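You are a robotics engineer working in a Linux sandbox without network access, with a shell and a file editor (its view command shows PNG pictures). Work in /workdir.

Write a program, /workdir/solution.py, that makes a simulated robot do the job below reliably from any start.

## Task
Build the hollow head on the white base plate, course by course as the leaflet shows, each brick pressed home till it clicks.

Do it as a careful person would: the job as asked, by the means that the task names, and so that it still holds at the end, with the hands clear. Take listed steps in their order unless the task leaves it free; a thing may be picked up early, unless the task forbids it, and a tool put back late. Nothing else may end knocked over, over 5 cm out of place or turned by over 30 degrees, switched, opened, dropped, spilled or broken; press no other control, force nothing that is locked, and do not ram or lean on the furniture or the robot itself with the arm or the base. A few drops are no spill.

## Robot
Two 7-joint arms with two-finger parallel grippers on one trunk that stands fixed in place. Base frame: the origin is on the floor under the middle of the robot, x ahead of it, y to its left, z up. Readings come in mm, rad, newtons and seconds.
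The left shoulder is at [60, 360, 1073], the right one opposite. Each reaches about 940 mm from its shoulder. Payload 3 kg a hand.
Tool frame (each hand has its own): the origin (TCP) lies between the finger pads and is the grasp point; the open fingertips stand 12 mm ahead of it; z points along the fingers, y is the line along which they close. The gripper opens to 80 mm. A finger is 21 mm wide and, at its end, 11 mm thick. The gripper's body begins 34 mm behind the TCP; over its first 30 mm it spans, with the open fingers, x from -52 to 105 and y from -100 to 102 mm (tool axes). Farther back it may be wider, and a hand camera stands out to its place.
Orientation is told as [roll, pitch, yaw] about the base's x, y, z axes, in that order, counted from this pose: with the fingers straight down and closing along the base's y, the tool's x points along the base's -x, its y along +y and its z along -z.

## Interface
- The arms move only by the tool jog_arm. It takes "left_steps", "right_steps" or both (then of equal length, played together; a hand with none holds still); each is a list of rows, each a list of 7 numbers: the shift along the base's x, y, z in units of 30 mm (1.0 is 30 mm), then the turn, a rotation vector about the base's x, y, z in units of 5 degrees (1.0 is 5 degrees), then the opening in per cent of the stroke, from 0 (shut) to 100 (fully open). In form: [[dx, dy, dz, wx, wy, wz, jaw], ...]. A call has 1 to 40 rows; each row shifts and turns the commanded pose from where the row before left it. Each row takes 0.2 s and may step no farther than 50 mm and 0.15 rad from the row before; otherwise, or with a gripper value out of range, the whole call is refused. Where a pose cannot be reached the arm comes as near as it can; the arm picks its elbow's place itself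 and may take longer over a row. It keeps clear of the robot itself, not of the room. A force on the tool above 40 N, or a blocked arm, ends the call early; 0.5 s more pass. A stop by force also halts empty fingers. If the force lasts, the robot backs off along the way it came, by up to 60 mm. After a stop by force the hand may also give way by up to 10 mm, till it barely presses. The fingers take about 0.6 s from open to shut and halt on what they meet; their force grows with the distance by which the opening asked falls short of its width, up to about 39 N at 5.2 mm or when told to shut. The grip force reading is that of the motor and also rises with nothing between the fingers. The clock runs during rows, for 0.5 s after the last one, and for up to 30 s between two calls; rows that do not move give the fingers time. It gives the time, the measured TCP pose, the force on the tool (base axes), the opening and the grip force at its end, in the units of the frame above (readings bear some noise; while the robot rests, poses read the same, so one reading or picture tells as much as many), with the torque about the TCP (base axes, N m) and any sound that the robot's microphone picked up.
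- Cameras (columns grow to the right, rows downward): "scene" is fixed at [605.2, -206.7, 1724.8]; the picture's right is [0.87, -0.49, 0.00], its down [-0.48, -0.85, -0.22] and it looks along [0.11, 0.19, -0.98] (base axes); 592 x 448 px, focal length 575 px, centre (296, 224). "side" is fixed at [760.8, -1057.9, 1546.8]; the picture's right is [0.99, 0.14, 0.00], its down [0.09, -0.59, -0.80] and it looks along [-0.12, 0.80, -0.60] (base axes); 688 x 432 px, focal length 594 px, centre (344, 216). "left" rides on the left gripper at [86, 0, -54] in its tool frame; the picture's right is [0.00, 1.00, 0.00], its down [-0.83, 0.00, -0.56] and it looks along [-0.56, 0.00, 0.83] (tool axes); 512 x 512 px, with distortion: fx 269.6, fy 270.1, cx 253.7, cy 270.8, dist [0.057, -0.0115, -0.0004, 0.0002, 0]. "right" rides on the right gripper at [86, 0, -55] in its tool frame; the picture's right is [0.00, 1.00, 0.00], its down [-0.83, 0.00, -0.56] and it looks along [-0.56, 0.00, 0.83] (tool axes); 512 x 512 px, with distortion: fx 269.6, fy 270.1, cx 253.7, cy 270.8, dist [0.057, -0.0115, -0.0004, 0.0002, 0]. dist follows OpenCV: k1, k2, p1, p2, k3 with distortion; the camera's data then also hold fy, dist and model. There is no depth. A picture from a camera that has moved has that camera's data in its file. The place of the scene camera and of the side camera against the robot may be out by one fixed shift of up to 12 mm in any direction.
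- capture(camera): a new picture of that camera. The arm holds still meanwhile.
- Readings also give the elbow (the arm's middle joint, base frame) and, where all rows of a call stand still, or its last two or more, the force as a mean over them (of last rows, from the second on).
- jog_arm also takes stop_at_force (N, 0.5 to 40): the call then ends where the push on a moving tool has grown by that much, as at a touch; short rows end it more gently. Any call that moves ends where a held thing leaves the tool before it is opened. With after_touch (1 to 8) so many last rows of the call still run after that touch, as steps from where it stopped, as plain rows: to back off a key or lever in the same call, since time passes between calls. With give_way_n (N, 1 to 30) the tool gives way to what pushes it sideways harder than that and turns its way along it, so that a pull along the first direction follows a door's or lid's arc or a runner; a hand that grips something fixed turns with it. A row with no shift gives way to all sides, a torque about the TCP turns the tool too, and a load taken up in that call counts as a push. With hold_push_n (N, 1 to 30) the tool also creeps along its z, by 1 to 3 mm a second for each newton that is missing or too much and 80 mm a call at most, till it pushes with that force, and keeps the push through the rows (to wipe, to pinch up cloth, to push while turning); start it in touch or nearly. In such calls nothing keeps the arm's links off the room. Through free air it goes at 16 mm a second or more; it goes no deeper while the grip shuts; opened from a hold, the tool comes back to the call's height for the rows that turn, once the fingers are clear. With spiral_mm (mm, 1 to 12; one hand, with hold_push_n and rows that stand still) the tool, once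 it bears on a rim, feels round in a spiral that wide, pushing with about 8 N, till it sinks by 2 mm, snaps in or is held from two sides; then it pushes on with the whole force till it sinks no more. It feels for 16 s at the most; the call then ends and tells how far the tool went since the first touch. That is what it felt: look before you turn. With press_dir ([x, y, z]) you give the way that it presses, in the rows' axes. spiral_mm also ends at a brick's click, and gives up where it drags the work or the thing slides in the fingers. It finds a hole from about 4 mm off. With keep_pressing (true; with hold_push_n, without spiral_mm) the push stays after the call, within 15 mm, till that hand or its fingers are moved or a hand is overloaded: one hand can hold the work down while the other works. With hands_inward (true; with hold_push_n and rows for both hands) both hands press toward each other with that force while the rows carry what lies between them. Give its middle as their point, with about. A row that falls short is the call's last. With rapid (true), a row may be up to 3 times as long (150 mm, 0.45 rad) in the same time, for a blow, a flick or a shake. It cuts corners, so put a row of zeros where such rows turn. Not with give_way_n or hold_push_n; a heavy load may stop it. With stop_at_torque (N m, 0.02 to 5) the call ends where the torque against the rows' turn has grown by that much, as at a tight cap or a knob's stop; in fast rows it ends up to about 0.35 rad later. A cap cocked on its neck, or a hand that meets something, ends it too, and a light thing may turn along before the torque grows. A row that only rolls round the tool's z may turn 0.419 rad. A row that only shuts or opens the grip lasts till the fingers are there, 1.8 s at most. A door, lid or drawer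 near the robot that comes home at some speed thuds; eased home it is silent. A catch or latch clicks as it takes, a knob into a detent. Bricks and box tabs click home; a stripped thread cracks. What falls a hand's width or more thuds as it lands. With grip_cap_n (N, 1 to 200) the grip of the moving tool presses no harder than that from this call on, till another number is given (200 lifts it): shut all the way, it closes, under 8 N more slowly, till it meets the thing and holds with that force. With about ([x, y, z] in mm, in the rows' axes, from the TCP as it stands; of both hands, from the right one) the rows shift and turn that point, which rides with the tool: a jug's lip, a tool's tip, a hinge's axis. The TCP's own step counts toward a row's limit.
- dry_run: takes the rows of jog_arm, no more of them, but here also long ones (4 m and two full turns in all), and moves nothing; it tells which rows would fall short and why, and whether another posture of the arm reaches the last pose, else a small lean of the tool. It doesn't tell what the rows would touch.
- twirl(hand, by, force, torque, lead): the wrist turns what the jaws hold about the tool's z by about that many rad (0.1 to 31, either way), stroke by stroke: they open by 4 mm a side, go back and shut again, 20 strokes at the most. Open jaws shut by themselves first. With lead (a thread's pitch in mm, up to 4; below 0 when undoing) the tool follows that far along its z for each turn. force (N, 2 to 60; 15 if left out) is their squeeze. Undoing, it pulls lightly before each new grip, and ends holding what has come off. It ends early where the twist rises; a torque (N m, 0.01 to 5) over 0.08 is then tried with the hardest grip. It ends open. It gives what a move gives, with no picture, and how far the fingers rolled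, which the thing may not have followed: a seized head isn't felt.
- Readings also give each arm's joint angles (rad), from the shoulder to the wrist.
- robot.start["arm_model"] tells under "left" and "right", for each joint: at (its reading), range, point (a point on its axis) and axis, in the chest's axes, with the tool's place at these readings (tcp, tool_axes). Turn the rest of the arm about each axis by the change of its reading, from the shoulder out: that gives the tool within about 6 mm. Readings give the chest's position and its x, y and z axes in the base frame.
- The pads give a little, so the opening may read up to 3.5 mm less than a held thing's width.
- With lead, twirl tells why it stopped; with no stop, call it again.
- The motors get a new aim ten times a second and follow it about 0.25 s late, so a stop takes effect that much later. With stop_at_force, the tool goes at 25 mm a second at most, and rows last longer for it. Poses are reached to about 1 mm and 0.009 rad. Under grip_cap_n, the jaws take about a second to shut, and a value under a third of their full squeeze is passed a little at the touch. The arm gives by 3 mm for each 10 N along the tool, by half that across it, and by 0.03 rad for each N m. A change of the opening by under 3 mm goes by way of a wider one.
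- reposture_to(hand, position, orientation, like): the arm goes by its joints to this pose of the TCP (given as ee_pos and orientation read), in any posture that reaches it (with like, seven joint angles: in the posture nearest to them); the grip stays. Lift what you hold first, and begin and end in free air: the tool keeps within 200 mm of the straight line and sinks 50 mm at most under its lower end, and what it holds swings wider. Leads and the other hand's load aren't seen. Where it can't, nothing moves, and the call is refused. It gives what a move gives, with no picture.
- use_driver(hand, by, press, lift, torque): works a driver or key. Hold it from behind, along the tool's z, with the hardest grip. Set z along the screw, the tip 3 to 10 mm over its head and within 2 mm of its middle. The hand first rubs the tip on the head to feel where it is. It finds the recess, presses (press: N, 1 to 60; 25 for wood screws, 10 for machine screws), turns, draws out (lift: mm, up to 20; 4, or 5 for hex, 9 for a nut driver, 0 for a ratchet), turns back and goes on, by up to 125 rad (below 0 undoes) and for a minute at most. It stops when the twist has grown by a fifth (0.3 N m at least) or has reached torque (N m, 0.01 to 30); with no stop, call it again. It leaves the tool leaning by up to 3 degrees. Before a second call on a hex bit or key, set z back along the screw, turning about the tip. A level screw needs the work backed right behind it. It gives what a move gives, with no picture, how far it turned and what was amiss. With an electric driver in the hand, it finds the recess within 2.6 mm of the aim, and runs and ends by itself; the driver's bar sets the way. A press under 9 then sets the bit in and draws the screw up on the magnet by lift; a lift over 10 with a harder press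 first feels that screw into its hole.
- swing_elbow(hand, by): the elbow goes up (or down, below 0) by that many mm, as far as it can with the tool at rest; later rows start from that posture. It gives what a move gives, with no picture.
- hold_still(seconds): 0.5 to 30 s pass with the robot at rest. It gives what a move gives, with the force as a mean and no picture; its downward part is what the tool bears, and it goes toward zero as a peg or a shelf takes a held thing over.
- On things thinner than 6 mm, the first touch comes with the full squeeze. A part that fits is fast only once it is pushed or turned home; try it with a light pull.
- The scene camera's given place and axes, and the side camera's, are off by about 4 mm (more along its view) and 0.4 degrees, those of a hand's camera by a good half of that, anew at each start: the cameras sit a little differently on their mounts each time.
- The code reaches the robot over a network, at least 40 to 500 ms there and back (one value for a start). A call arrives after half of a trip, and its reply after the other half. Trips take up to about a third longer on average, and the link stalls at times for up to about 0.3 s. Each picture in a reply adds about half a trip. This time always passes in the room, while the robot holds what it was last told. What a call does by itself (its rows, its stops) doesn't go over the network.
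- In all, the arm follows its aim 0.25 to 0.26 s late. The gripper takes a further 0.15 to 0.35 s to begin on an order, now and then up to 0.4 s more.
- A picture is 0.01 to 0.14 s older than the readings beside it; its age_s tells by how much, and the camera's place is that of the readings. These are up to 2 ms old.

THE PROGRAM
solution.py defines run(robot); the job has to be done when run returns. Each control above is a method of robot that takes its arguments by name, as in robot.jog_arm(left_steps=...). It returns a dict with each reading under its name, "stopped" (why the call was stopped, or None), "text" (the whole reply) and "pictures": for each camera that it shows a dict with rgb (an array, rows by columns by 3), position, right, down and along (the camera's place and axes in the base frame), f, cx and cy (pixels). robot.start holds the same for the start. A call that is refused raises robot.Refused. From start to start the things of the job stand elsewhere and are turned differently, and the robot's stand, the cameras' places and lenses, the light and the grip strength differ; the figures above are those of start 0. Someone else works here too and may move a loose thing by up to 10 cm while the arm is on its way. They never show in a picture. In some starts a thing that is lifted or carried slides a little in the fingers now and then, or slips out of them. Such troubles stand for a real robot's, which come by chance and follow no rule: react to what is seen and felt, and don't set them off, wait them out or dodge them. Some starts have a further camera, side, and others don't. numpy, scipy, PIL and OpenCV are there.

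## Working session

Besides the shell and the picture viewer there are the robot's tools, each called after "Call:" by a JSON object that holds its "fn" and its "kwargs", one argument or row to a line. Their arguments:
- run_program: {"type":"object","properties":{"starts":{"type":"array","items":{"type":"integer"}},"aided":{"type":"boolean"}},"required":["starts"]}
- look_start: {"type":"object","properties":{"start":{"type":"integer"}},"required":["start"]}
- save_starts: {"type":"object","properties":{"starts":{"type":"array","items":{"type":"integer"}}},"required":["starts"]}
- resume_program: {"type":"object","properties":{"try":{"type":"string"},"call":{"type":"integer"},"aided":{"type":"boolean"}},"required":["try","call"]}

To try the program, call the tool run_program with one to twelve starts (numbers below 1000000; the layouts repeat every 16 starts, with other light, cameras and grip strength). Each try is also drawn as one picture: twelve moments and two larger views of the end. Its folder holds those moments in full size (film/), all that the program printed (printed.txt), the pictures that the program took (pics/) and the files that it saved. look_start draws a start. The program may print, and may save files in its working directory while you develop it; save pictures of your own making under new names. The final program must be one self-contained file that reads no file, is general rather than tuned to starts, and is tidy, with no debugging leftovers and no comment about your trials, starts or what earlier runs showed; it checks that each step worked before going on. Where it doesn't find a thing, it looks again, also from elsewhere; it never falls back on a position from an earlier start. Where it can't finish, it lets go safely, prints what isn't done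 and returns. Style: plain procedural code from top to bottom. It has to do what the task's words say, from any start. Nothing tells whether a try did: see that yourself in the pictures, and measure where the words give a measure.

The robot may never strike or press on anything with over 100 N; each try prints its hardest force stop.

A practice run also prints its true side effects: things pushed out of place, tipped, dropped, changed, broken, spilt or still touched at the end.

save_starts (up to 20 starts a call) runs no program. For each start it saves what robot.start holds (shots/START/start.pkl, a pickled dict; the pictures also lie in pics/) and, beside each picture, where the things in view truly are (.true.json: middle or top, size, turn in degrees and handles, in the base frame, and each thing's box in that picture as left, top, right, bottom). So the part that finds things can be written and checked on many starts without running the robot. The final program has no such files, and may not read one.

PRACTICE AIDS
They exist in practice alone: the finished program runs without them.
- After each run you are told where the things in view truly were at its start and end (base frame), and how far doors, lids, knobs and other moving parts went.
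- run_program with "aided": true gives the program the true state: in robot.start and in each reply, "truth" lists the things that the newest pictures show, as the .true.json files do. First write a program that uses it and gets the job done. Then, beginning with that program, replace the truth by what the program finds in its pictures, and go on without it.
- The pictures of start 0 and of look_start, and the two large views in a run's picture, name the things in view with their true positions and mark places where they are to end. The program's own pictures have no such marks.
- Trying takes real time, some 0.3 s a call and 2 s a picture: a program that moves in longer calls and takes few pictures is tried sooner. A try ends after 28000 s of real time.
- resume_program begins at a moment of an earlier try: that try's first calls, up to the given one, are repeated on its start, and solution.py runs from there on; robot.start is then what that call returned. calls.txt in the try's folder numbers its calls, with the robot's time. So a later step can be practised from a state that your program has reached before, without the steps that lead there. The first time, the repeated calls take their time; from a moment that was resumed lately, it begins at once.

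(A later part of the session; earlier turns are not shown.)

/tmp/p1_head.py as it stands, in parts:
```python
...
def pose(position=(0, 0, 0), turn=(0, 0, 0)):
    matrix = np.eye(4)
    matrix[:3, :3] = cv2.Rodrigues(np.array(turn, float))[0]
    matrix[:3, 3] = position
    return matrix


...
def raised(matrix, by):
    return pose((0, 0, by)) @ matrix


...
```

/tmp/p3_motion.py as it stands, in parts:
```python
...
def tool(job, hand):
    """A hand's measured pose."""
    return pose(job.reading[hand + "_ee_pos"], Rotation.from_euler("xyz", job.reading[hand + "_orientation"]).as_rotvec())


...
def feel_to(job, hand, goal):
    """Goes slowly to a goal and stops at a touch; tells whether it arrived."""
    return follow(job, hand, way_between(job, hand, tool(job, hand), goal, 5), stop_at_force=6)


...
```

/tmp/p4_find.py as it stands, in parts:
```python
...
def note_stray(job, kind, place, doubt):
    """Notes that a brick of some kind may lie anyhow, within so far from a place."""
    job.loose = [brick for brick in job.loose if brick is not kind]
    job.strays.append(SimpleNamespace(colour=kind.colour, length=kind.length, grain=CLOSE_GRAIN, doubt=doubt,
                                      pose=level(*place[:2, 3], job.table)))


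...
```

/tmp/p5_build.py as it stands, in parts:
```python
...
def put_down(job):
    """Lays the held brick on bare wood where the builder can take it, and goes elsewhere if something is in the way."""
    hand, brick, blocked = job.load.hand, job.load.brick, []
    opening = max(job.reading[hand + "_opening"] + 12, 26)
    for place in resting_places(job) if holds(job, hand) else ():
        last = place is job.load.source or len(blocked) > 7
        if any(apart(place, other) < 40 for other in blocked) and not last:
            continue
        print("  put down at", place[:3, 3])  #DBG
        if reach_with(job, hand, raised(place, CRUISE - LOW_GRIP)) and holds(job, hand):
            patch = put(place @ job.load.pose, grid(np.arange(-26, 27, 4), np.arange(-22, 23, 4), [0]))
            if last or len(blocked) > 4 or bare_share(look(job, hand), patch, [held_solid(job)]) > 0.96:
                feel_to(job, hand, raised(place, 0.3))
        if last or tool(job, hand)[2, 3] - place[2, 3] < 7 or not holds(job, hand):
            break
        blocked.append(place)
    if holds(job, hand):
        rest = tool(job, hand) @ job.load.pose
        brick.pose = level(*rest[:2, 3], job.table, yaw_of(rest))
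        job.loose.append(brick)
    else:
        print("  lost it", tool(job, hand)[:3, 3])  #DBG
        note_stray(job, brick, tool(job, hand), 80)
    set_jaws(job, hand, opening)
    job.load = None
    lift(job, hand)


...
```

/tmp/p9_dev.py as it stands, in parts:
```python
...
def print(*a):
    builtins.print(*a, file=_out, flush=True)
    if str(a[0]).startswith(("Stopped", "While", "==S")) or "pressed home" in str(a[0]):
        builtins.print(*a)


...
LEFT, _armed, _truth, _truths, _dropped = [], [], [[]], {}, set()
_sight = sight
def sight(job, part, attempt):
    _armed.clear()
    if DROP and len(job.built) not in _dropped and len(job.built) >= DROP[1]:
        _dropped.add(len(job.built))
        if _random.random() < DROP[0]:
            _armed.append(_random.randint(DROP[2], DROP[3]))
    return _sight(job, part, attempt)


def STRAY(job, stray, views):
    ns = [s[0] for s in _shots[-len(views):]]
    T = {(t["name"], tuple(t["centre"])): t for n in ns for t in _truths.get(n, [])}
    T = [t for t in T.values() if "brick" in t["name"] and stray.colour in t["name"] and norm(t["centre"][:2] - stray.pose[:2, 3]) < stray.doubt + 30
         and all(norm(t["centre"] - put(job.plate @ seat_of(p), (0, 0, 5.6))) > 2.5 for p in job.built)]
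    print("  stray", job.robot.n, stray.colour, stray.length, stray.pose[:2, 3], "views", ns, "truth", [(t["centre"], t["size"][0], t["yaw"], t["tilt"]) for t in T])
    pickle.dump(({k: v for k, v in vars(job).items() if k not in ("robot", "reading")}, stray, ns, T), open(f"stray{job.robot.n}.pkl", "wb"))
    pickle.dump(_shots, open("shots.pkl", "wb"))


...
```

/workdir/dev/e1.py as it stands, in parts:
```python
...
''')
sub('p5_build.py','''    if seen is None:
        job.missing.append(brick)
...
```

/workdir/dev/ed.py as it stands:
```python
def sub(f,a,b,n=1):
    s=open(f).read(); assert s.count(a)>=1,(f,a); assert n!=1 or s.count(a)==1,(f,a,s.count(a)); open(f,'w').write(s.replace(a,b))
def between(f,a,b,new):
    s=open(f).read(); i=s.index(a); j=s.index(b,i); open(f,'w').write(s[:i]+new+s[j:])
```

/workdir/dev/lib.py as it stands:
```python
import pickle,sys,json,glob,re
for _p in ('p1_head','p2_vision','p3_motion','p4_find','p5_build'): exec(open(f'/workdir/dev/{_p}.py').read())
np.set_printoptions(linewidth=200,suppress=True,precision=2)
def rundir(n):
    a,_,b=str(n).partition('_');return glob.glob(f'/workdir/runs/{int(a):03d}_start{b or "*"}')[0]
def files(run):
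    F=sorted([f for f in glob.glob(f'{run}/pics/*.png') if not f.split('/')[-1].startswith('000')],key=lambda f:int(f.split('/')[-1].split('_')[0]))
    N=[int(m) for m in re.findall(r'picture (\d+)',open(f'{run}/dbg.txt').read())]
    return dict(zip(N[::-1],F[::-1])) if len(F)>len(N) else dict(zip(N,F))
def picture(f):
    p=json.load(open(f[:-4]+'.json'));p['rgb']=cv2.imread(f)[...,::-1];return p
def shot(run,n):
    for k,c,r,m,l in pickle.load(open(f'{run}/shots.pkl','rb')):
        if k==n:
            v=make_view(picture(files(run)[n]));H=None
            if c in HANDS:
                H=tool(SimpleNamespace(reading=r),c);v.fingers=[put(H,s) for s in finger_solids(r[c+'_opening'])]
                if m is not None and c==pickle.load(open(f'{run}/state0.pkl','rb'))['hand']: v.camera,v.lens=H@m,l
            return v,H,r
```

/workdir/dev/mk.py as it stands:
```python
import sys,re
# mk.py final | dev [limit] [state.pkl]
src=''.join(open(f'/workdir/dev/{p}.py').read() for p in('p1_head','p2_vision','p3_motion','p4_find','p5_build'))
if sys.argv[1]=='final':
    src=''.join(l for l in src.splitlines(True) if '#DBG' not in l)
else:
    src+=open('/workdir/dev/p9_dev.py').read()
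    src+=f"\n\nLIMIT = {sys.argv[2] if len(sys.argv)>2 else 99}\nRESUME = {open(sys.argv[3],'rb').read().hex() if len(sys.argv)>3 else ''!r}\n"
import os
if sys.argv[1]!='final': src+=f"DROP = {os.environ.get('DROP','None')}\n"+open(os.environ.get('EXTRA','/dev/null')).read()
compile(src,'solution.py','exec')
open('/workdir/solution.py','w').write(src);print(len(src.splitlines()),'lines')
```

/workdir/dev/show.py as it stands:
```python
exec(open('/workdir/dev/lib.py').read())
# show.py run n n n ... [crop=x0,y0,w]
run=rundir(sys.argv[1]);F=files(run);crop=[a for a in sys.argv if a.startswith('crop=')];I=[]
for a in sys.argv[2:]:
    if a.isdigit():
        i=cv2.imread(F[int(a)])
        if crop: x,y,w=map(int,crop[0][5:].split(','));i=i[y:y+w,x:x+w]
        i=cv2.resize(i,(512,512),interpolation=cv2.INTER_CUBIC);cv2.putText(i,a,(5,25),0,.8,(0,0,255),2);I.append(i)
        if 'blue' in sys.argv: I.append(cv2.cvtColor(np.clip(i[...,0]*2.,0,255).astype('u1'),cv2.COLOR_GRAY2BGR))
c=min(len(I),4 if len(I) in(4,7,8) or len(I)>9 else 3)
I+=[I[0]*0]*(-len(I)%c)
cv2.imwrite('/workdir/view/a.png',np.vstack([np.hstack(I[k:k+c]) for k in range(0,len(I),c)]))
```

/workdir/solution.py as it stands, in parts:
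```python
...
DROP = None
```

View /workdir/runs/029_start109/film.png

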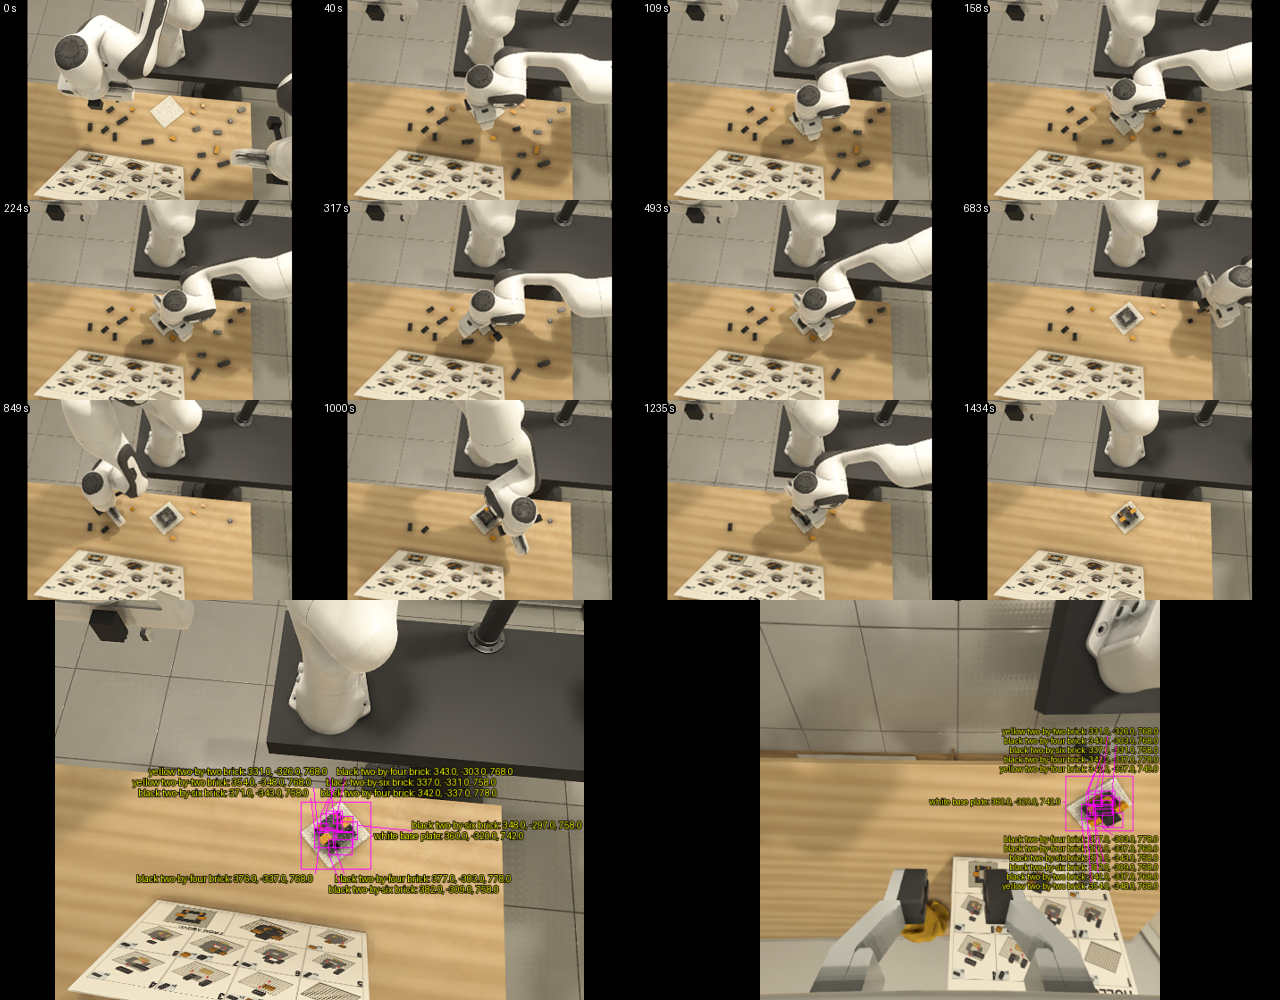

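```bash
cd /workdir; f(){ awk "/== part $2 /,/== part $3 /" runs/$1/dbg.txt | grep -vE "^   plate|settled" | cut -c1-200; }; f 029_start139 0 1 | head -30; f 029_start139 15 17; f 029_start110 6 7 | tail -22;
```

```text
== part 0 yellow 4 call 30 t 55.5 loose 18 17:50:22
  sweep
  picture 31 scene
  picture 32 side
  picture 34 left
  picture 36 left
  seen yellow 4 [360.77 275.34] 129.8 0.4
  gripped left 34.0 14.6 41.6 [ -0.56   0.2  -15.9 ] 0
  picture 43 left
  plate [602.31  27.54] -14.31 end 0.2199999999999971
  picture 47 left
    off [-0.15 -3.24  1.75] [3.08 0.13 0.19] [0.47 0.13 1.28] [602.4   27.67]
  picture 49 left
    off [-0.17  0.28  1.71] [2.59 0.26 0.01] [0.57 0.8  2.08] [602.18  26.85]
  picture 51 left
    off [-0.14 -0.13  1.34] [ 3.2  -0.04 -3.15] [-0.47  0.45  2.31] [601.88  27.17]
    press [-1.07  0.73 -4.  ] [ 0.36 -0.24  1.06] [ 0.71 -5.34 -3.15] [-1.1   1.    9.88]
    press [-2.23  1.55 -8.  ] [ 0.24 -0.17  0.96] [-2.21 -8.72 -2.16] [ 1.52 -0.46 14.46]
   ! None click
    press [ -3.01   2.14 -12.  ] [ 0.44 -0.12 -0.14] [-7.28 -0.22 -3.16] [ 0.66  0.8  21.79]
    eased [ 0.07  0.1  -0.04] [-0.43  0.26  1.45]
  clicked; bias [0.05 0.05]
== part 1 black 4 call 57 t 101.8 loose 17 17:51:50
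== part 15 black 4 call 502 t 810.4 loose 3 18:14:13
  picture 504 left
   not there
  picture 506 left
   not there
  picture 508 left
   not there
   rough []
  sweep
   elbow [11.9, 143.8, 1313.8] [-1.155, -0.951, 0.555, 2.637, 0.452, 1.398, -0.892]
   elbow [-59.6, 232.0, 1347.2] [-0.714, -0.815, 0.22, 2.66, 0.168, 1.292, -0.607] [-0.98 -0.04  0.22  0.    0.   -0.  ] 51, -0.862, -0.33, 2.667, -0.258, 1.319, -0.204]
right_elbow: [-129.3, -378.5, 1338.0]
chest position: [-0.2, 0.2, 1072.9]
chest axes: [[1.0, 0.0, 0.0001], [0.0, 1.0, -0.0001], [-0.0001, 0.0001, 1.0]]
  picture 511 scene
  picture 512 side
   detour 0 110 0
  picture 514 left
  seen black 4 [273.08 211.37] 147.8 0.82
  gripped left 33.79999999999984 14.7 40.5 [  3.    -0.27 -16.13] 0.0
  put down at [321.27 192.8  756.6 ]
  picture 520 left
   ! stopped in row 12 (left hand): the force on the tool passed its limit at 40 N (the readings are from after the stop); the commanded pose is now the measured one None
  picture 525 left
  seen black 4 [321.88 193.48] 150.0 0.28
  gripped left 34.0 14.5 41.0 [  0.21  -0.73 -15.6 ] 0
  picture 530 left
  plate [597.98  36.75] -10.37 end 0.09999999999999698
  picture 535 left
    off [-0.36  2.41  1.45] [ 0.29  3.17 -0.61] [-0.26  0.35  2.49] [598.12  37.01]
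  picture 537 left
    off [-0.72  0.34  1.65] [-1.04  0.93 -0.1 ] [-0.5  -0.12  2.69] [598.73  37.14]
  picture 539 left
    off [1.02 1.68 1.7 ] [-0.38  2.61 -0.96] [-0.87  0.98  4.03] [598.56  37.23]
  picture 541 left
    off [-0.36  0.88  1.69] [-0.09  2.8  -0.47] [ 0.02 -0.42  0.93] [598.65  37.16]
  picture 543 left
    off [ 0.06 -0.7   1.69] [ 1.3   1.04 -0.87] [-0.06  1.6   4.56] [598.69  36.82]
  picture 545 left
    off [-0.08  0.07  1.24] [-4.76 -3.34 -5.1 ] [-0.8   0.37  3.75] [598.54  37.13]
    press [-1.17  0.64 -4.  ] [-0.17 -0.14  1.44] [-1.59 -8.86 -5.09] [-0.17  2.15 10.34]
    press [-2.25  1.54 -8.  ] [-0.29 -0.06  1.34] [  0.03 -11.18  -5.08] [ 1.36 -0.63 14.95]
   ! None click
    press [ -3.09   2.02 -12.  ] [-0.07 -0.13 -0.06] [-0.88 -4.92 -5.09] [ 2.38  0.72 20.67]
    eased [-0.97  0.93  1.84] [ 0.1  -0.14 -0.38]
  clicked; bias [-0.01  0.13]
== part 16 yellow 3 call 551 t 898.7 loose 2 18:17:15
  picture 553 left
  seen yellow 3 [455.77  60.74] 144.0 0.36
  gripped left 34.0 14.6 41.0 [  0.3   -0.28 -15.2 ] 0
   short [ 1.08 -3.77  1.6   0.    0.   -0.  ]
  picture 561 left
  plate [598.04  37.88] -10.06 end -0.2200000000000033
  picture 568 left
    off [-1.86  0.31  1.78] [-2.36  0.09  2.19] [0.4  0.74 1.82] [598.17  38.16]
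  picture 570 left
    off [-0.86 -0.14  1.7 ] [-3.35 -0.18  2.  ] [-0.57  0.53  4.61] [598.33  37.89]
  picture 572 left
    off [-1.33  0.1   1.72] [-2.82  0.53 -7.18] [0.51 0.25 2.05] [598.39  37.8 ]
  picture 574 left
    off [0.5  0.36 1.7 ] [-2.44  0.02  1.42] [-0.07  0.32  2.71] [598.43  38.04]
  picture 576 left
    off [-0.21 -0.06  1.66] [ 5.41 -3.43  0.92] [-0.08  0.51  2.6 ] [598.25  37.86]
  picture 578 left
    off [0.22 0.06 1.37] [-1.99  1.54 -3.88] [-0.49  0.22  2.21] [598.54  37.48]
    press [-1.09  0.67 -4.  ] [-0.01 -0.02  1.02] [-3.17 -6.55 -3.88] [ 1.21 -0.42  9.7 ]
   ! None click
    press [-1.93  1.24 -8.  ] [ 0.42 -0.15 -0.08] [-0.17 -0.99 -4.88] [ 0.73  0.07 18.39]
    eased [-1.27  0.88 -0.08] [0.2  0.23 0.41]
  clicked; bias [-0.1  0.1]
== part 17 yellow 3 call 583 t 944.6 loose 1 18:19:04
== part 6 black 6 call 219 t 356.3 loose 12 17:59:38
  picture 221 right
  seen black 6 [376.76 228.58] 44.2 0.48
  gripped right 23.0 14.9 21.0 [  8.23  -0.32 -15.19] 0
   short [ 6.1  -1.18  1.05 -0.    0.    0.  ]
  picture 227 right
  plate [558.58 -37.63] -39.69 end -0.2200000000000033
  picture 232 right
    off [4.1  2.39 1.47] [ 0.31  2.59 -1.94] [-0.53 -0.36  2.57] [558.71 -38.01]
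  picture 234 right
    off [-0.02  0.06  1.41] [-5.7  -2.66  1.94] [0.2  0.05 1.66] [559.74 -37.59]
    press [-0.95 -0.68 -4.  ] [-0.48  0.24  1.62] [-2.89 -6.68  1.92] [ 2.15 -0.24  8.28]
    press [-1.61 -1.41 -8.  ] [-0.48  0.24  1.52] [ 0.2  -9.22  1.9 ] [ 0.12  0.58 18.35]
    press [ -2.58  -2.01 -12.  ] [-0.57  0.03  0.82] [ 0.14 -1.41  1.95] [ 1.47  0.3  22.48]
   ! stopped in row 4 (right hand): the force on the tool passed its limit at 40 N (the readings are from after the stop); the commanded pose is now the measured one click
    press [ -3.34  -2.65 -16.  ] [-1.33 -0.32 -1.18] [ 0.77 -0.63  1.96] [ 1.07  1.29 28.72]
  clicked; bias [0.02 0.  ]
== part 7 black 6 call 240 t 391.1 loose 11 18:00:32
```

```bash
cd /workdir; ls runs/029_start139; sed -n 512,527p runs/029_start139/calls.txt | cut -c1-420; python3 dev/show.py 29_139 504 506 508 514 520 525
```

```text
calls.txt
dbg.txt
film
film.png
pics
printed.txt
shots.pkl
solution.py
state0.pkl
state1.pkl
state10.pkl
state11.pkl
state12.pkl
state13.pkl
state14.pkl
state15.pkl
state16.pkl
state17.pkl
state2.pkl
state3.pkl
state4.pkl
state5.pkl
state6.pkl
state7.pkl
state8.pkl
state9.pkl
512 833.9 s capture
513 839.3 s jog_arm
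514 839.4 s capture
515 841.0 s jog_arm
516 844.0 s jog_arm
517 845.0 s jog_arm
518 846.6 s jog_arm
519 849.4 s jog_arm
520 849.5 s capture
521 852.9 s jog_arm
522 854.5 s jog_arm
523 855.8 s jog_arm
524 857.2 s jog_arm
525 857.4 s capture
526 858.9 s jog_arm
527 862.0 s jog_arm
```

View /workdir/view/a.png

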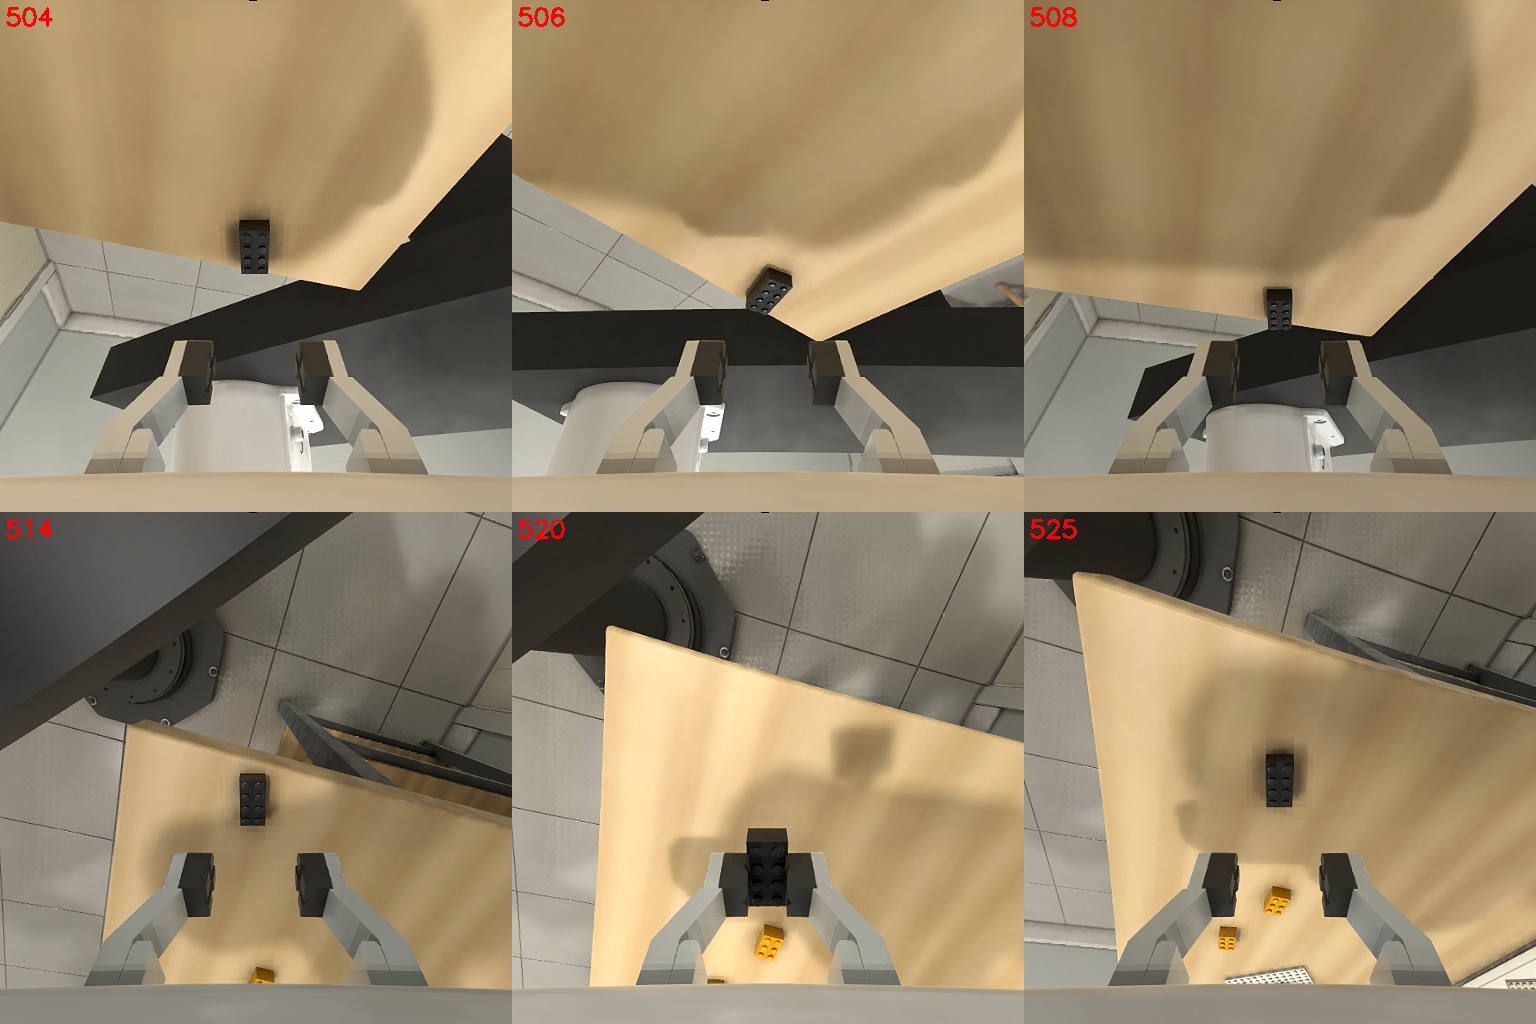

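```bash
cd /workdir; for f in $(grep -l -E "lost it|held thing left" runs/02[3-9]*/dbg.txt); do echo "## $f"; grep -vE "^   plate|settled|picture|^    (press|off|eased)" $f | grep -B3 -A5 -E "lost it" | cut -c1-250; done | head -150
```

```text
## runs/023_start16/dbg.txt
  gripped right 34.0 14.7 44.5 [  0.14   0.99 -15.47] 0
  plate [ 634.33 -101.43] -44.15 end -0.2200000000000033
   ! dev drop None
  lost it [652.  -82.  815.6]
  stray 265 black 4 [652. -82.] views [253, 255, 257, 259, 261, 263, 265] truth [([655.0, -90.0, 770.0], 32.0, 135.0, 0)]
  stray fit [ 621.2  -114.25  745.17] [ -0.06  -0.11 -43.84] cover 119.58174202311636 gap -5.364017241534805
  seen black 4 [483.57  37.63] 120.8 0.37
  gripped right 34.0 14.4 44.5 [ -0.71  -0.37 -15.57] 0
  plate [ 634.43 -101.46] -44.15 end -0.5800000000000036
## runs/023_start23/dbg.txt
   short [ 0.01  0.54 -5.43  0.   -0.    0.  ]
  gripped left 34.0 14.8 24.1 [ -0.33   0.45 -15.23] 0
   ! dev drop None
  lost it [578.4  40.1 818.4]
  stray 396 black 4 [578.4  40.1] views [384, 386, 388, 390, 392, 394, 396] truth [([580.0, 45.0, 749.0], 32.0, -139.0, 12)]
  stray fit [579.52  44.11 747.86] [-0.66 11.61 45.32] cover 396.81392192976244 gap -0.10112464462970361
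  gripped left 33.99593383527008 14.9 24.4 [ -0.52  -0.17 -19.73] 0.0
  put down at [620.18  79.85 759.6 ]
   ! stopped in row 12 (left hand): the force on the tool changed by as much as was asked; the commanded pose now lies on the row's line, as far along as the tool got None
--
  plate [542.1   10.41] -37.01 end -1.2600000000000042
  put down at [630.42 -55.05 755.5 ]
   ! stopped in row 12 (left hand): the force on the tool passed its limit at 40 N (the readings are from after the stop); the commanded pose is now the measured one None
  lost it [632.1 -53.7 763.3]
  stray 579 yellow 2 [632.1 -53.7] views [567, 569, 571, 573, 575, 577, 579] truth [([636.0, -52.0, 746.0], 16.0, -32.0, 0)]
  stray fit [635.98 -51.89 744.68] [ 0.12 -0.02 59.14] cover 301.19773447020015 gap -0.01201285242098038
  gripped left 33.80399898982489 14.7 24.1 [ -0.59  -0.5  -15.14] 0.0
  put down at [632.77 -52.55 755.01]
   short [ 3.87  1.25 -0.29 -0.   -0.    0.  ]
## runs/023_start24/dbg.txt
  plate [652.77 -65.59] -55.19 end 0.13999999999999702
   short [ 6.17 -2.23 -2.    0.    0.    0.  ]
   ! dev drop None
  lost it [656.4 -87.2 815.5]
  stray 253 black 6 [656.4 -87.2] views [241, 243, 245, 247, 249, 251, 253] truth [([679.0, -134.0, 746.0], 48.0, 36.0, 0)]
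  stray fit [ 679.22 -133.37  744.46] [   1.19    0.05 -143.27] cover 905.7254223462545 gap -0.5286678241748177
  gripped right 65.81019582077636 46.3 43.0 [ -0.05   0.46 -15.83] 0.0
  put down at [ 705.65 -168.66  755.83]
  seen black 6 [ 707.09 -168.71] 33.8 0.33
--
  seen black 4 [ 746.35 -252.41] 141.0 0.42
  gripped right 34.0 14.3 43.3 [ -0.38  -0.05 -16.  ] 0
   ! dev drop None
  lost it [700.1 -57.2 816.9]
  stray 363 black 4 [700.1 -57.2] views [351, 353, 355, 357, 359, 361, 363] truth [([712.0, -104.0, 746.0], 32.0, -142.0, 0)]
  stray fit [ 711.92 -103.69  744.8 ] [   0.85    0.06 -141.61] cover 525.3905200284406 gap -0.1340660178515236
  gripped right 49.812484525808145 30.6 43.1 [ -3.83  -0.19 -15.45] 0.0
  put down at [ 719.63 -159.98  755.43]
  seen black 4 [ 719.26 -156.77] 34.5 0.3
--
  gripped right 34.0 14.5 43.5 [  0.36   0.42 -16.1 ] 0
  plate [652.23 -64.4 ] -55.22 end -0.1000000000000032
   ! dev drop None
  lost it [669.7 -88.8 814.8]
  stray 425 black 4 [669.7 -88.8] views [413, 415, 417, 419, 421, 423, 425] truth []
  stray fit [ 681.23 -106.66  749.97] [-1.7  -0.1  35.74] cover 485.3045902722849 gap 0.006172893959319525
  gripped right 49.82010298471823 31.2 42.7 [ -0.24  -0.25 -14.99] 0.0
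  put down at [ 717.63 -156.98  754.99]
  seen black 4 [ 716.88 -154.9 ] 30.7 0.19
## runs/023_start25/dbg.txt
   short [-0.99 -4.52 -0.29 -0.01  0.   -0.  ]
  gripped left 34.0 14.7 37.0 [  0.02   0.09 -15.29] 0
   ! dev drop None
  lost it [728.3  76.  815.6]
  stray 423 black 4 [728.3  76. ] views [411, 413, 415, 417, 419, 421, 423] truth [([736.0, 64.0, 746.0], 32.0, 102.0, 0)]
  stray fit [735.76  65.06 744.86] [ -0.49   0.64 104.14] cover 509.1001196890729 gap -0.19483328970125058
  gripped left 33.89846428299256 14.5 37.4 [  0.24  -0.26 -15.69] 0.0
  put down at [750.03  60.81 755.69]
  seen black 4 [751.47  59.71] 104.2 0.28
--
  gripped left 34.0 14.7 36.8 [ -4.56   0.16 -16.09] 0
  plate [653.21 128.13] 132.37 end 0.6999999999999975
   ! dev drop None
  lost it [689.1 137.2 815.5]
  stray 481 yellow 2 [689.1 137.2] views [469, 471, 473, 475, 477, 479, 481] truth [([694.0, 141.0, 753.0], 16.0, 132.0, 90)]
  stray fit [692.64 139.89 753.36] [-91.29  -3.59 -47.32] cover 188.7670496511827 gap -0.07532424421726769
  gripped left 23.77479056846653 15.2 37.2 [ 12.47  -0.19 -19.9 ] 0.6457718232379019
  put down at [736.67 190.79 763.4 ]
   ! stopped in row 12 (left hand): the force on the tool changed by as much as was asked; the commanded pose now lies on the row's line, as far along as the tool got None
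--
  seen yellow 2 [497.09 240.2 ] 63.0 0.41
  gripped left 34.0 14.8 37.5 [ -4.17   0.21 -15.09] 0
   ! dev drop None
  lost it [687.5 160.1 813.9]
  stray 543 yellow 2 [687.5 160.1] views [531, 533, 535, 537, 539, 541, 543] truth [([624.0, 220.0, 746.0], 16.0, -112.0, 0)]
  stray fit [624.37 220.7  744.98] [  -0.45   -1.48 -110.62] cover 276.7621945560697 gap -0.09500363316635685
  gripped left 33.89139483480301 14.7 36.8 [  0.68   0.05 -14.89] 0.0
  put down at [605.71 239.75 754.9 ]
   ! stopped in row 12 (left hand): the force on the tool changed by as much as was asked; the commanded pose now lies on the row's line, as far along as the tool got None
--
  seen black 2 [550.58 301.32] 31.5 0.32
  gripped left 34.0 14.3 36.6 [ -0.25  -0.68 -18.49] 0
   ! dev drop None
  lost it [686.5  89.9 813.8]
  stray 598 black 2 [686.5  89.9] views [586, 588, 590, 592, 594, 596, 598] truth [([653.0, 133.0, 749.0], 16.0, -49.0, 180)]
  stray fit [651.41 130.34 754.65] [  36.73   -9.37 -123.38] cover 171.80565620757696 gap 0.002233368002794167
  sweep
   elbow [-30.3, 185.4, 1331.7] [-0.937, -0.878, 0.394, 2.656, 0.311, 1.328, -0.756]
   elbow [-70.2, 240.9, 1348.4] [-0.658, -0.819, 0.173, 2.665, 0.131, 1.283, -0.579] [ 0.04 -0.06 -0.9  -0.    0.01  0.  ] : [-0.056, -0.841, -0.319, 2.653, -0.244, 1.311, -0.209]
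## runs/023_start26/dbg.txt
  gripped right 34.0 14.6 41.6 [ -0.01  -0.04 -15.54] 0
  plate [596.1 -83.4] -65.35 end -0.020000000000003126
   ! dev drop None
  lost it [583.4 -60.4 816. ]
  stray 312 black 4 [583.4 -60.4] views [300, 302, 304, 306, 308, 310, 312] truth [([583.0, -60.0, 770.0], 32.0, -155.0, 0)]
  stray fit [584.8  -85.55 748.54] [  0.38   0.5  113.75] cover 70.259998030391 gap -2.9971338557330913
  seen black 4 [380.78  47.47] 39.0 0.34
  gripped right 34.0 14.5 42.2 [  0.5   -0.28 -15.14] 0
  plate [596.17 -83.37] -65.39 end -0.020000000000003126
## runs/023_start27/dbg.txt
  gripped left 34.0 14.7 28.9 [  6.12   1.01 -15.29] 0
  plate [600.08  28.67] -15.09 end 0.29999999999999716
   ! dev drop None
  lost it [609.3  52.2 814.4]
  stray 171 black 6 [609.3  52.2] views [159, 161, 163, 165, 167, 169, 171] truth [([615.0, 51.0, 760.0], 48.0, -15.0, 0)]
  stray fit [614.81  50.48 758.73] [  0.1    0.72 -14.35] cover 206.03662960620326 gap -0.2583316360066181
  gripped left 33.8217793743446 14.7 29.1 [  0.15   0.58 -15.79] 0.0
  put down at [575.38 147.31 755.41]
  seen black 6 [574.22 146.45] 171.7 0.31
--
  gripped left 34.0 14.4 29.5 [ -7.64   0.78 -15.87] 0
  plate [600.82  29.  ] -15.04 end 0.3399999999999972
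   ! dev drop None
  lost it [574.8  36.5 817.3]
   short [ 1.91 -1.22  3.42 -0.   -0.    0.  ]
  stray 244 black 6 [574.8  36.5] views [232, 234, 236, 238, 240, 242, 244] truth [([579.0, 51.0, 760.0], 48.0, 75.0, 29)]
  stray fit [579.1   50.34 758.73] [   0.48  -24.24 -106.39] cover 349.4316806042219 gap -0.03695230636772062
   ! stopped in row 12 (left hand): the force on the tool changed by as much as was asked; the commanded pose now lies on the row's line, as far along as the tool got None
  stray 261 black 6 [578.58  48.44] views [249, 251, 253, 255, 257, 259, 261] truth [([579.0, 51.0, 760.0], 48.0, 75.0, 29)]
--
  gripped left 55.312269229344395 23.9 28.8 [ -0.16   0.17 -33.28] 0.0
  put down at [515.55 123.94 772.91]
   ! stopped in row 12 (left hand): the held thing left the tool; the commanded pose is now the measured one None
  lost it [515.1 123.9 771.3]
  stray 283 black 6 [515.1 123.9] views [271, 273, 275, 277, 279, 281, 283] truth [([512.0, 138.0, 746.0], 48.0, 108.0, 0)]
  stray fit [512.25 138.59 743.33] [ -0.49  -0.   107.63] cover 642.2751919147222 gap -1.164725752356503
  gripped left 22.895841684753123 15.0 29.1 [ -0.24  -0.19 -14.94] 0.0
  put down at [515.8  135.82 754.56]
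  seen black 6 [513.89 134.8 ] 107.3 0.25
--
  gripped left 34.0 14.9 28.9 [ -0.     0.23 -15.38] 0
  plate [603.88  39.45] -18.55 end -0.3000000000000034
   ! dev drop None
  lost it [613.2  63.9 816.6]
  stray 369 black 4 [613.2  63.9] views [357, 359, 361, 363, 365, 367, 369] truth [([621.0, 55.0, 770.0], 32.0, -18.0, 0)]
  stray fit [600.4   28.66 753.34] [ 89.83  -0.61 160.76] cover 71.50541265049121 gap -0.008570812511971226
  seen black 4 [765.92 -81.24] 45.8 0.27
  gripped left 49.7999999999995 30.6 28.5 [  1.03  -0.02 -16.83] 0.0
  put down at [705.03 -55.89 756.3 ]
```

```bash
cd /workdir; for f in $(grep -l -E "lost it|held thing left" runs/02[7-9]*/dbg.txt); do echo "## $f"; grep -vE "^   plate|settled|picture|^    (press|off|eased)|elbow|chest" $f | grep -B3 -A7 -E "lost it" | cut -c1-200; done | head -120
```

```text
## runs/027_start100/dbg.txt
  seen black 4 [695.64  15.16] 120.8 0.31
  gripped left 34.0 14.7 26.8 [  0.31   0.3  -15.32] 0
   ! stopped in row 9 (left hand): the held thing left the tool; the commanded pose is now the measured one None
  lost it [589.9  47.2 812.3]
  stray 129 black 4 [589.9  47.2] views [111, 113, 115, 117, 119, 121, 123, 125, 127, 129] truth [([524.0, -34.0, 746.0], 48.0, -30.0, 0), ([597.0, -59.0, 746.0], 48.0, 147.0, 0), ([693.0, 16.0, 746.0
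  stray fit [502.22 124.76 747.85] [ 0.07 -2.54 30.12] cover -0.10670601062989624 gap -5.30476429041749
  seen black 4 [693.19  15.87] 122.2 0.21
  gripped left 34.0 14.5 27.4 [ -0.49   0.24 -15.92] 0
  plate [514.39 104.78] 30.24 end 0.17999999999999705
   ! None click
  clicked; bias [0.04 0.13]
## runs/027_start103/dbg.txt
  seen black 4 [ 705.6  -133.66] 131.2 0.35
  gripped right 34.0 15.0 26.8 [  0.19   0.47 -16.02] 0
   ! stopped in row 11 (right hand): the held thing left the tool; the commanded pose is now the measured one None
  lost it [662.6 -68.7 814.1]
   short [-0.81  4.02 -0.12 -0.    0.   -0.  ]
  stray 131 black 4 [662.6 -68.7] views [113, 115, 117, 119, 121, 123, 125, 127, 129, 131] truth [([690.0, 33.0, 746.0], 48.0, -45.0, 0), ([703.0, -130.0, 746.0], 32.0, 135.0, 0)]
  stray fit [ 704.   -129.48  744.7 ] [  0.14  -0.07 -44.25] cover 541.8526156885034 gap -0.4260993011030223
  gripped right 33.82707736773034 14.6 26.3 [ -0.16  -0.24 -15.64] 0.0
  put down at [ 695.45 -135.86  755.93]
  seen black 4 [ 695.97 -135.55] 135.8 0.37
  gripped right 34.0 14.8 27.1 [ -0.43   0.4  -15.42] 0
--
  seen black 4 [411.3  150.89] 111.0 0.4
  gripped right 34.0 14.3 27.1 [ -0.39   0.14 -15.11] 0
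   ! stopped in row 22 (right hand): the held thing left the tool; the commanded pose is now the measured one None
  lost it [560.   -1.4 815.1]
  stray 322 black 4 [560.   -1.4] views [304, 306, 308, 310, 312, 314, 316, 318, 320, 322] truth []
  stray fit [522.03  38.77 749.96] [-0.13 -0.37 18.05] cover 332.3941701460632 gap -0.1157801296524894
  gripped right 56.67082812460235 33.6 26.4 [  1.     0.21 -15.85] 0.0
  put down at [595.71 104.69 756.14]
  seen black 4 [594.48 104.61] 20.2 0.43
  gripped right 34.0 14.7 26.9 [ -0.02   0.62 -15.71] 0
  plate [549.55  -2.17] -40.32 end 1.0599999999999978
## runs/027_start106/dbg.txt
  seen black 2 [438.15 194.52] 44.2 0.44
  gripped right 34.0 14.6 35.8 [  0.05   0.05 -18.53] 0
   ! stopped in row 14 (right hand): the held thing left the tool; the commanded pose is now the measured one None
  lost it [545.9   4.1 814.2]
  stray 395 black 2 [545.9   4.1] views [377, 379, 381, 383, 385, 387, 389, 391, 393, 395] truth []
  stray fit [588.68 -89.56 761.94] [  4.86  19.07 128.96] cover 39.74712793870032 gap 0.003644948148211924
  seen black 2 [488.53 104.32] 71.3 0.38
  gripped right 34.0 14.6 36.5 [  0.03  -0.29 -18.63] 0
  plate [589.08 -82.86] -64.38 end 0.3399999999999972
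   ! None click
== part 14 black 4 call 431 t 691.3 loose 4 16:56:56
## runs/028_start104/dbg.txt
  seen black 4 [ 803.8  -265.72] 170.2 0.22
  gripped right 34.0 14.5 42.3 [  0.38  -0.02 -15.89] 0
   ! stopped in row 13 (right hand): the held thing left the tool; the commanded pose is now the measured one None
  lost it [ 683.  -104.7  814.2]
  stray 472 black 4 [ 683.  -104.7] views [454, 456, 458, 460, 462, 464, 466, 468, 470, 472] truth [([734.0, -173.0, 746.0], 32.0, 144.0, 0)]
  stray fit [650.47 -55.83 763.82] [  72.98   60.89 -142.9 ] cover 25.70733313536194 gap -0.004096974707204382
  missed 0.0
  stray 498 black 4 [654.22 -58.75] views [480, 482, 484, 486, 488, 490, 492, 494, 496, 498] truth []
  stray fit [646.83 -66.34 750.67] [ -1.45   0.33 124.  ] cover 43.80095826859283 gap -0.0029986245615649665
  seen black 4 [ 733.79 -173.72] 143.2 0.18
  gripped right 34.0 14.5 41.9 [ -0.09  -0.33 -15.29] 0
## runs/028_start112/dbg.txt
  seen yellow 4 [574.35 106.09] 81.8 0.45
  gripped right 34.0 15.1 22.2 [ -0.36  -0.46 -15.41] 0
   short [ 4.11 -3.1  -2.21  0.    0.    0.  ]
  lost it [ 668.8 -130.9  817. ]
  stray 58 yellow 4 [ 668.8 -130.9] views [40, 42, 44, 46, 48, 50, 52, 54, 56, 58] truth [([671.0, -133.0, 750.0], 32.0, 136.0, 0)]
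  stray fit [ 671.42 -133.04  749.71] [  0.84  -1.4  135.16] cover 545.1542954158235 gap 0.003685460740530333
  gripped right 33.97519398786062 15.0 22.2 [ -0.72  -0.61 -15.39] 0.0
  put down at [ 798.47 -213.32  755.19]
   short [-2.13 -1.52 -4.41  0.    0.   -0.  ]
  seen yellow 4 [ 798.08 -214.  ] 125.2 0.41
  gripped right 34.0 14.7 21.8 [ -0.16   0.38 -15.41] 0
```

```bash
cd /workdir/dev; python3 - <<'E'
exec(open('ed.py').read())
sub('p9_dev.py','''    if DROP and len(job.built) not in _dropped and len(job.built) >= DROP[1]:
        _dropped.add(len(job.built))
        if _random.random() < DROP[0]:
            _armed.append(_random.randint(DROP[2], DROP[3]))
    return _sight(job, part, attempt)
''','''    drop = DROP and len(job.built) not in _dropped and len(job.built) >= DROP[1] and _random.random() < DROP[0]
    _dropped.add(len(job.built))
    early = drop and _random.random() < DROP[4]
    if early:
        _armed.append(_random.randint(6, 14))
    ok = _sight(job, part, attempt)
    if drop and not early and ok:
        _armed.append(_random.randint(DROP[2], DROP[3]))
    return ok
''')
sub('p9_dev.py','''    print("  stray", job.robot.n, stray.colour, stray.length, stray.pose[:2, 3], "views", ns, "truth"''','''    print("  stray", job.robot.n, stray.colour, stray.length, stray.pose[:2, 3], "views", len(ns), "truth"''')
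sub('p5_build.py','feel_to(job, hand, raised(place, 0.3))','feel_to(job, hand, raised(place, 1))')
sub('p5_build.py','note_stray(job, brick, tool(job, hand), 80)','note_stray(job, brick, tool(job, hand), 90)')
E
DROP="(0.45, 2, 0, 9, 0.15)" python3 mk.py dev; cat w5.py
```

```text
1621 lines
exec(open('/workdir/dev/lib.py').read())
# w5.py RUN[_START][:call] ... [pic]  : refit the strays offline
rows=[];W=70;_fit=fit_stray
for a in sys.argv:
    if '=' in a: exec(a)
for arg in [a for a in sys.argv[1:] if a[0].isdigit()]:
  rn,_,only=arg.partition(':')
  for run in ([rundir(rn)] if '_' in rn else sorted(glob.glob(f'/workdir/runs/{int(rn):03d}_*'))):
    for f in sorted(glob.glob(f'{run}/stray{only or "*"}.pkl'),key=lambda f:int(re.findall(r'(\d+).pkl',f)[0])):
        st,s,ns,T=pickle.load(open(f,'rb'));job=SimpleNamespace(**st)
        views=[shot(run,n)[0] for n in ns];look_round=lambda job,spot:views;STRAY=lambda *a:0;keep=[]
        fit_stray=lambda v,signs,*a:(keep.extend(signs),_fit(v,signs,*a))[1]
        tag=f"{run.split('/')[-1].replace('_start','_').lstrip('0')}:{ns[-1]}";print(tag,s.colour,s.length,'built',len(job.built),[(t['centre'],t['yaw'],t['tilt']) for t in T],end='')
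        P=locate(job,s)
        if 'true' in sys.argv and T: P=level(*T[0]['centre'][:2],T[0]['centre'][2]-5.6,np.radians(T[0]['yaw']))
        if 'pic' in sys.argv:
            top,bot=[],[]
            for v,g in list(zip(views,keep))[:7]:
                c=project(v,(P if P is not None else s.pose)[:3,3]).clip(W,511-W).astype(int);sl=np.s_[c[1]-W:c[1]+W,c[0]-W:c[0]+W]
                im=cv2.resize((255*(v.rgb[...,::-1][sl]/255)**.7).astype('u1'),(280,280),interpolation=cv2.INTER_CUBIC)
                gg=cv2.cvtColor(cv2.resize((128+100*g[sl]).astype('u1'),(280,280),interpolation=cv2.INTER_NEAREST),cv2.COLOR_GRAY2BGR)
                if P is not None:
                    h=cv2.convexHull(((project(v,put(P,brick_corners(s.length)))-(c-W)+.25)*140/W).round().astype(np.int32));cv2.polylines(gg,[h],True,(0,0,255),1)
                top.append(im);bot.append(gg)
            cv2.putText(top[0],tag,(5,20),0,.7,(0,0,255),2)
            for r in ((top,bot) if 'raw' not in sys.argv else (top,)): rows.append(np.hstack(r+[r[0]*0]*(7-len(r))))
if rows: cv2.imwrite('/workdir/view/a.png',np.vstack(rows))
```

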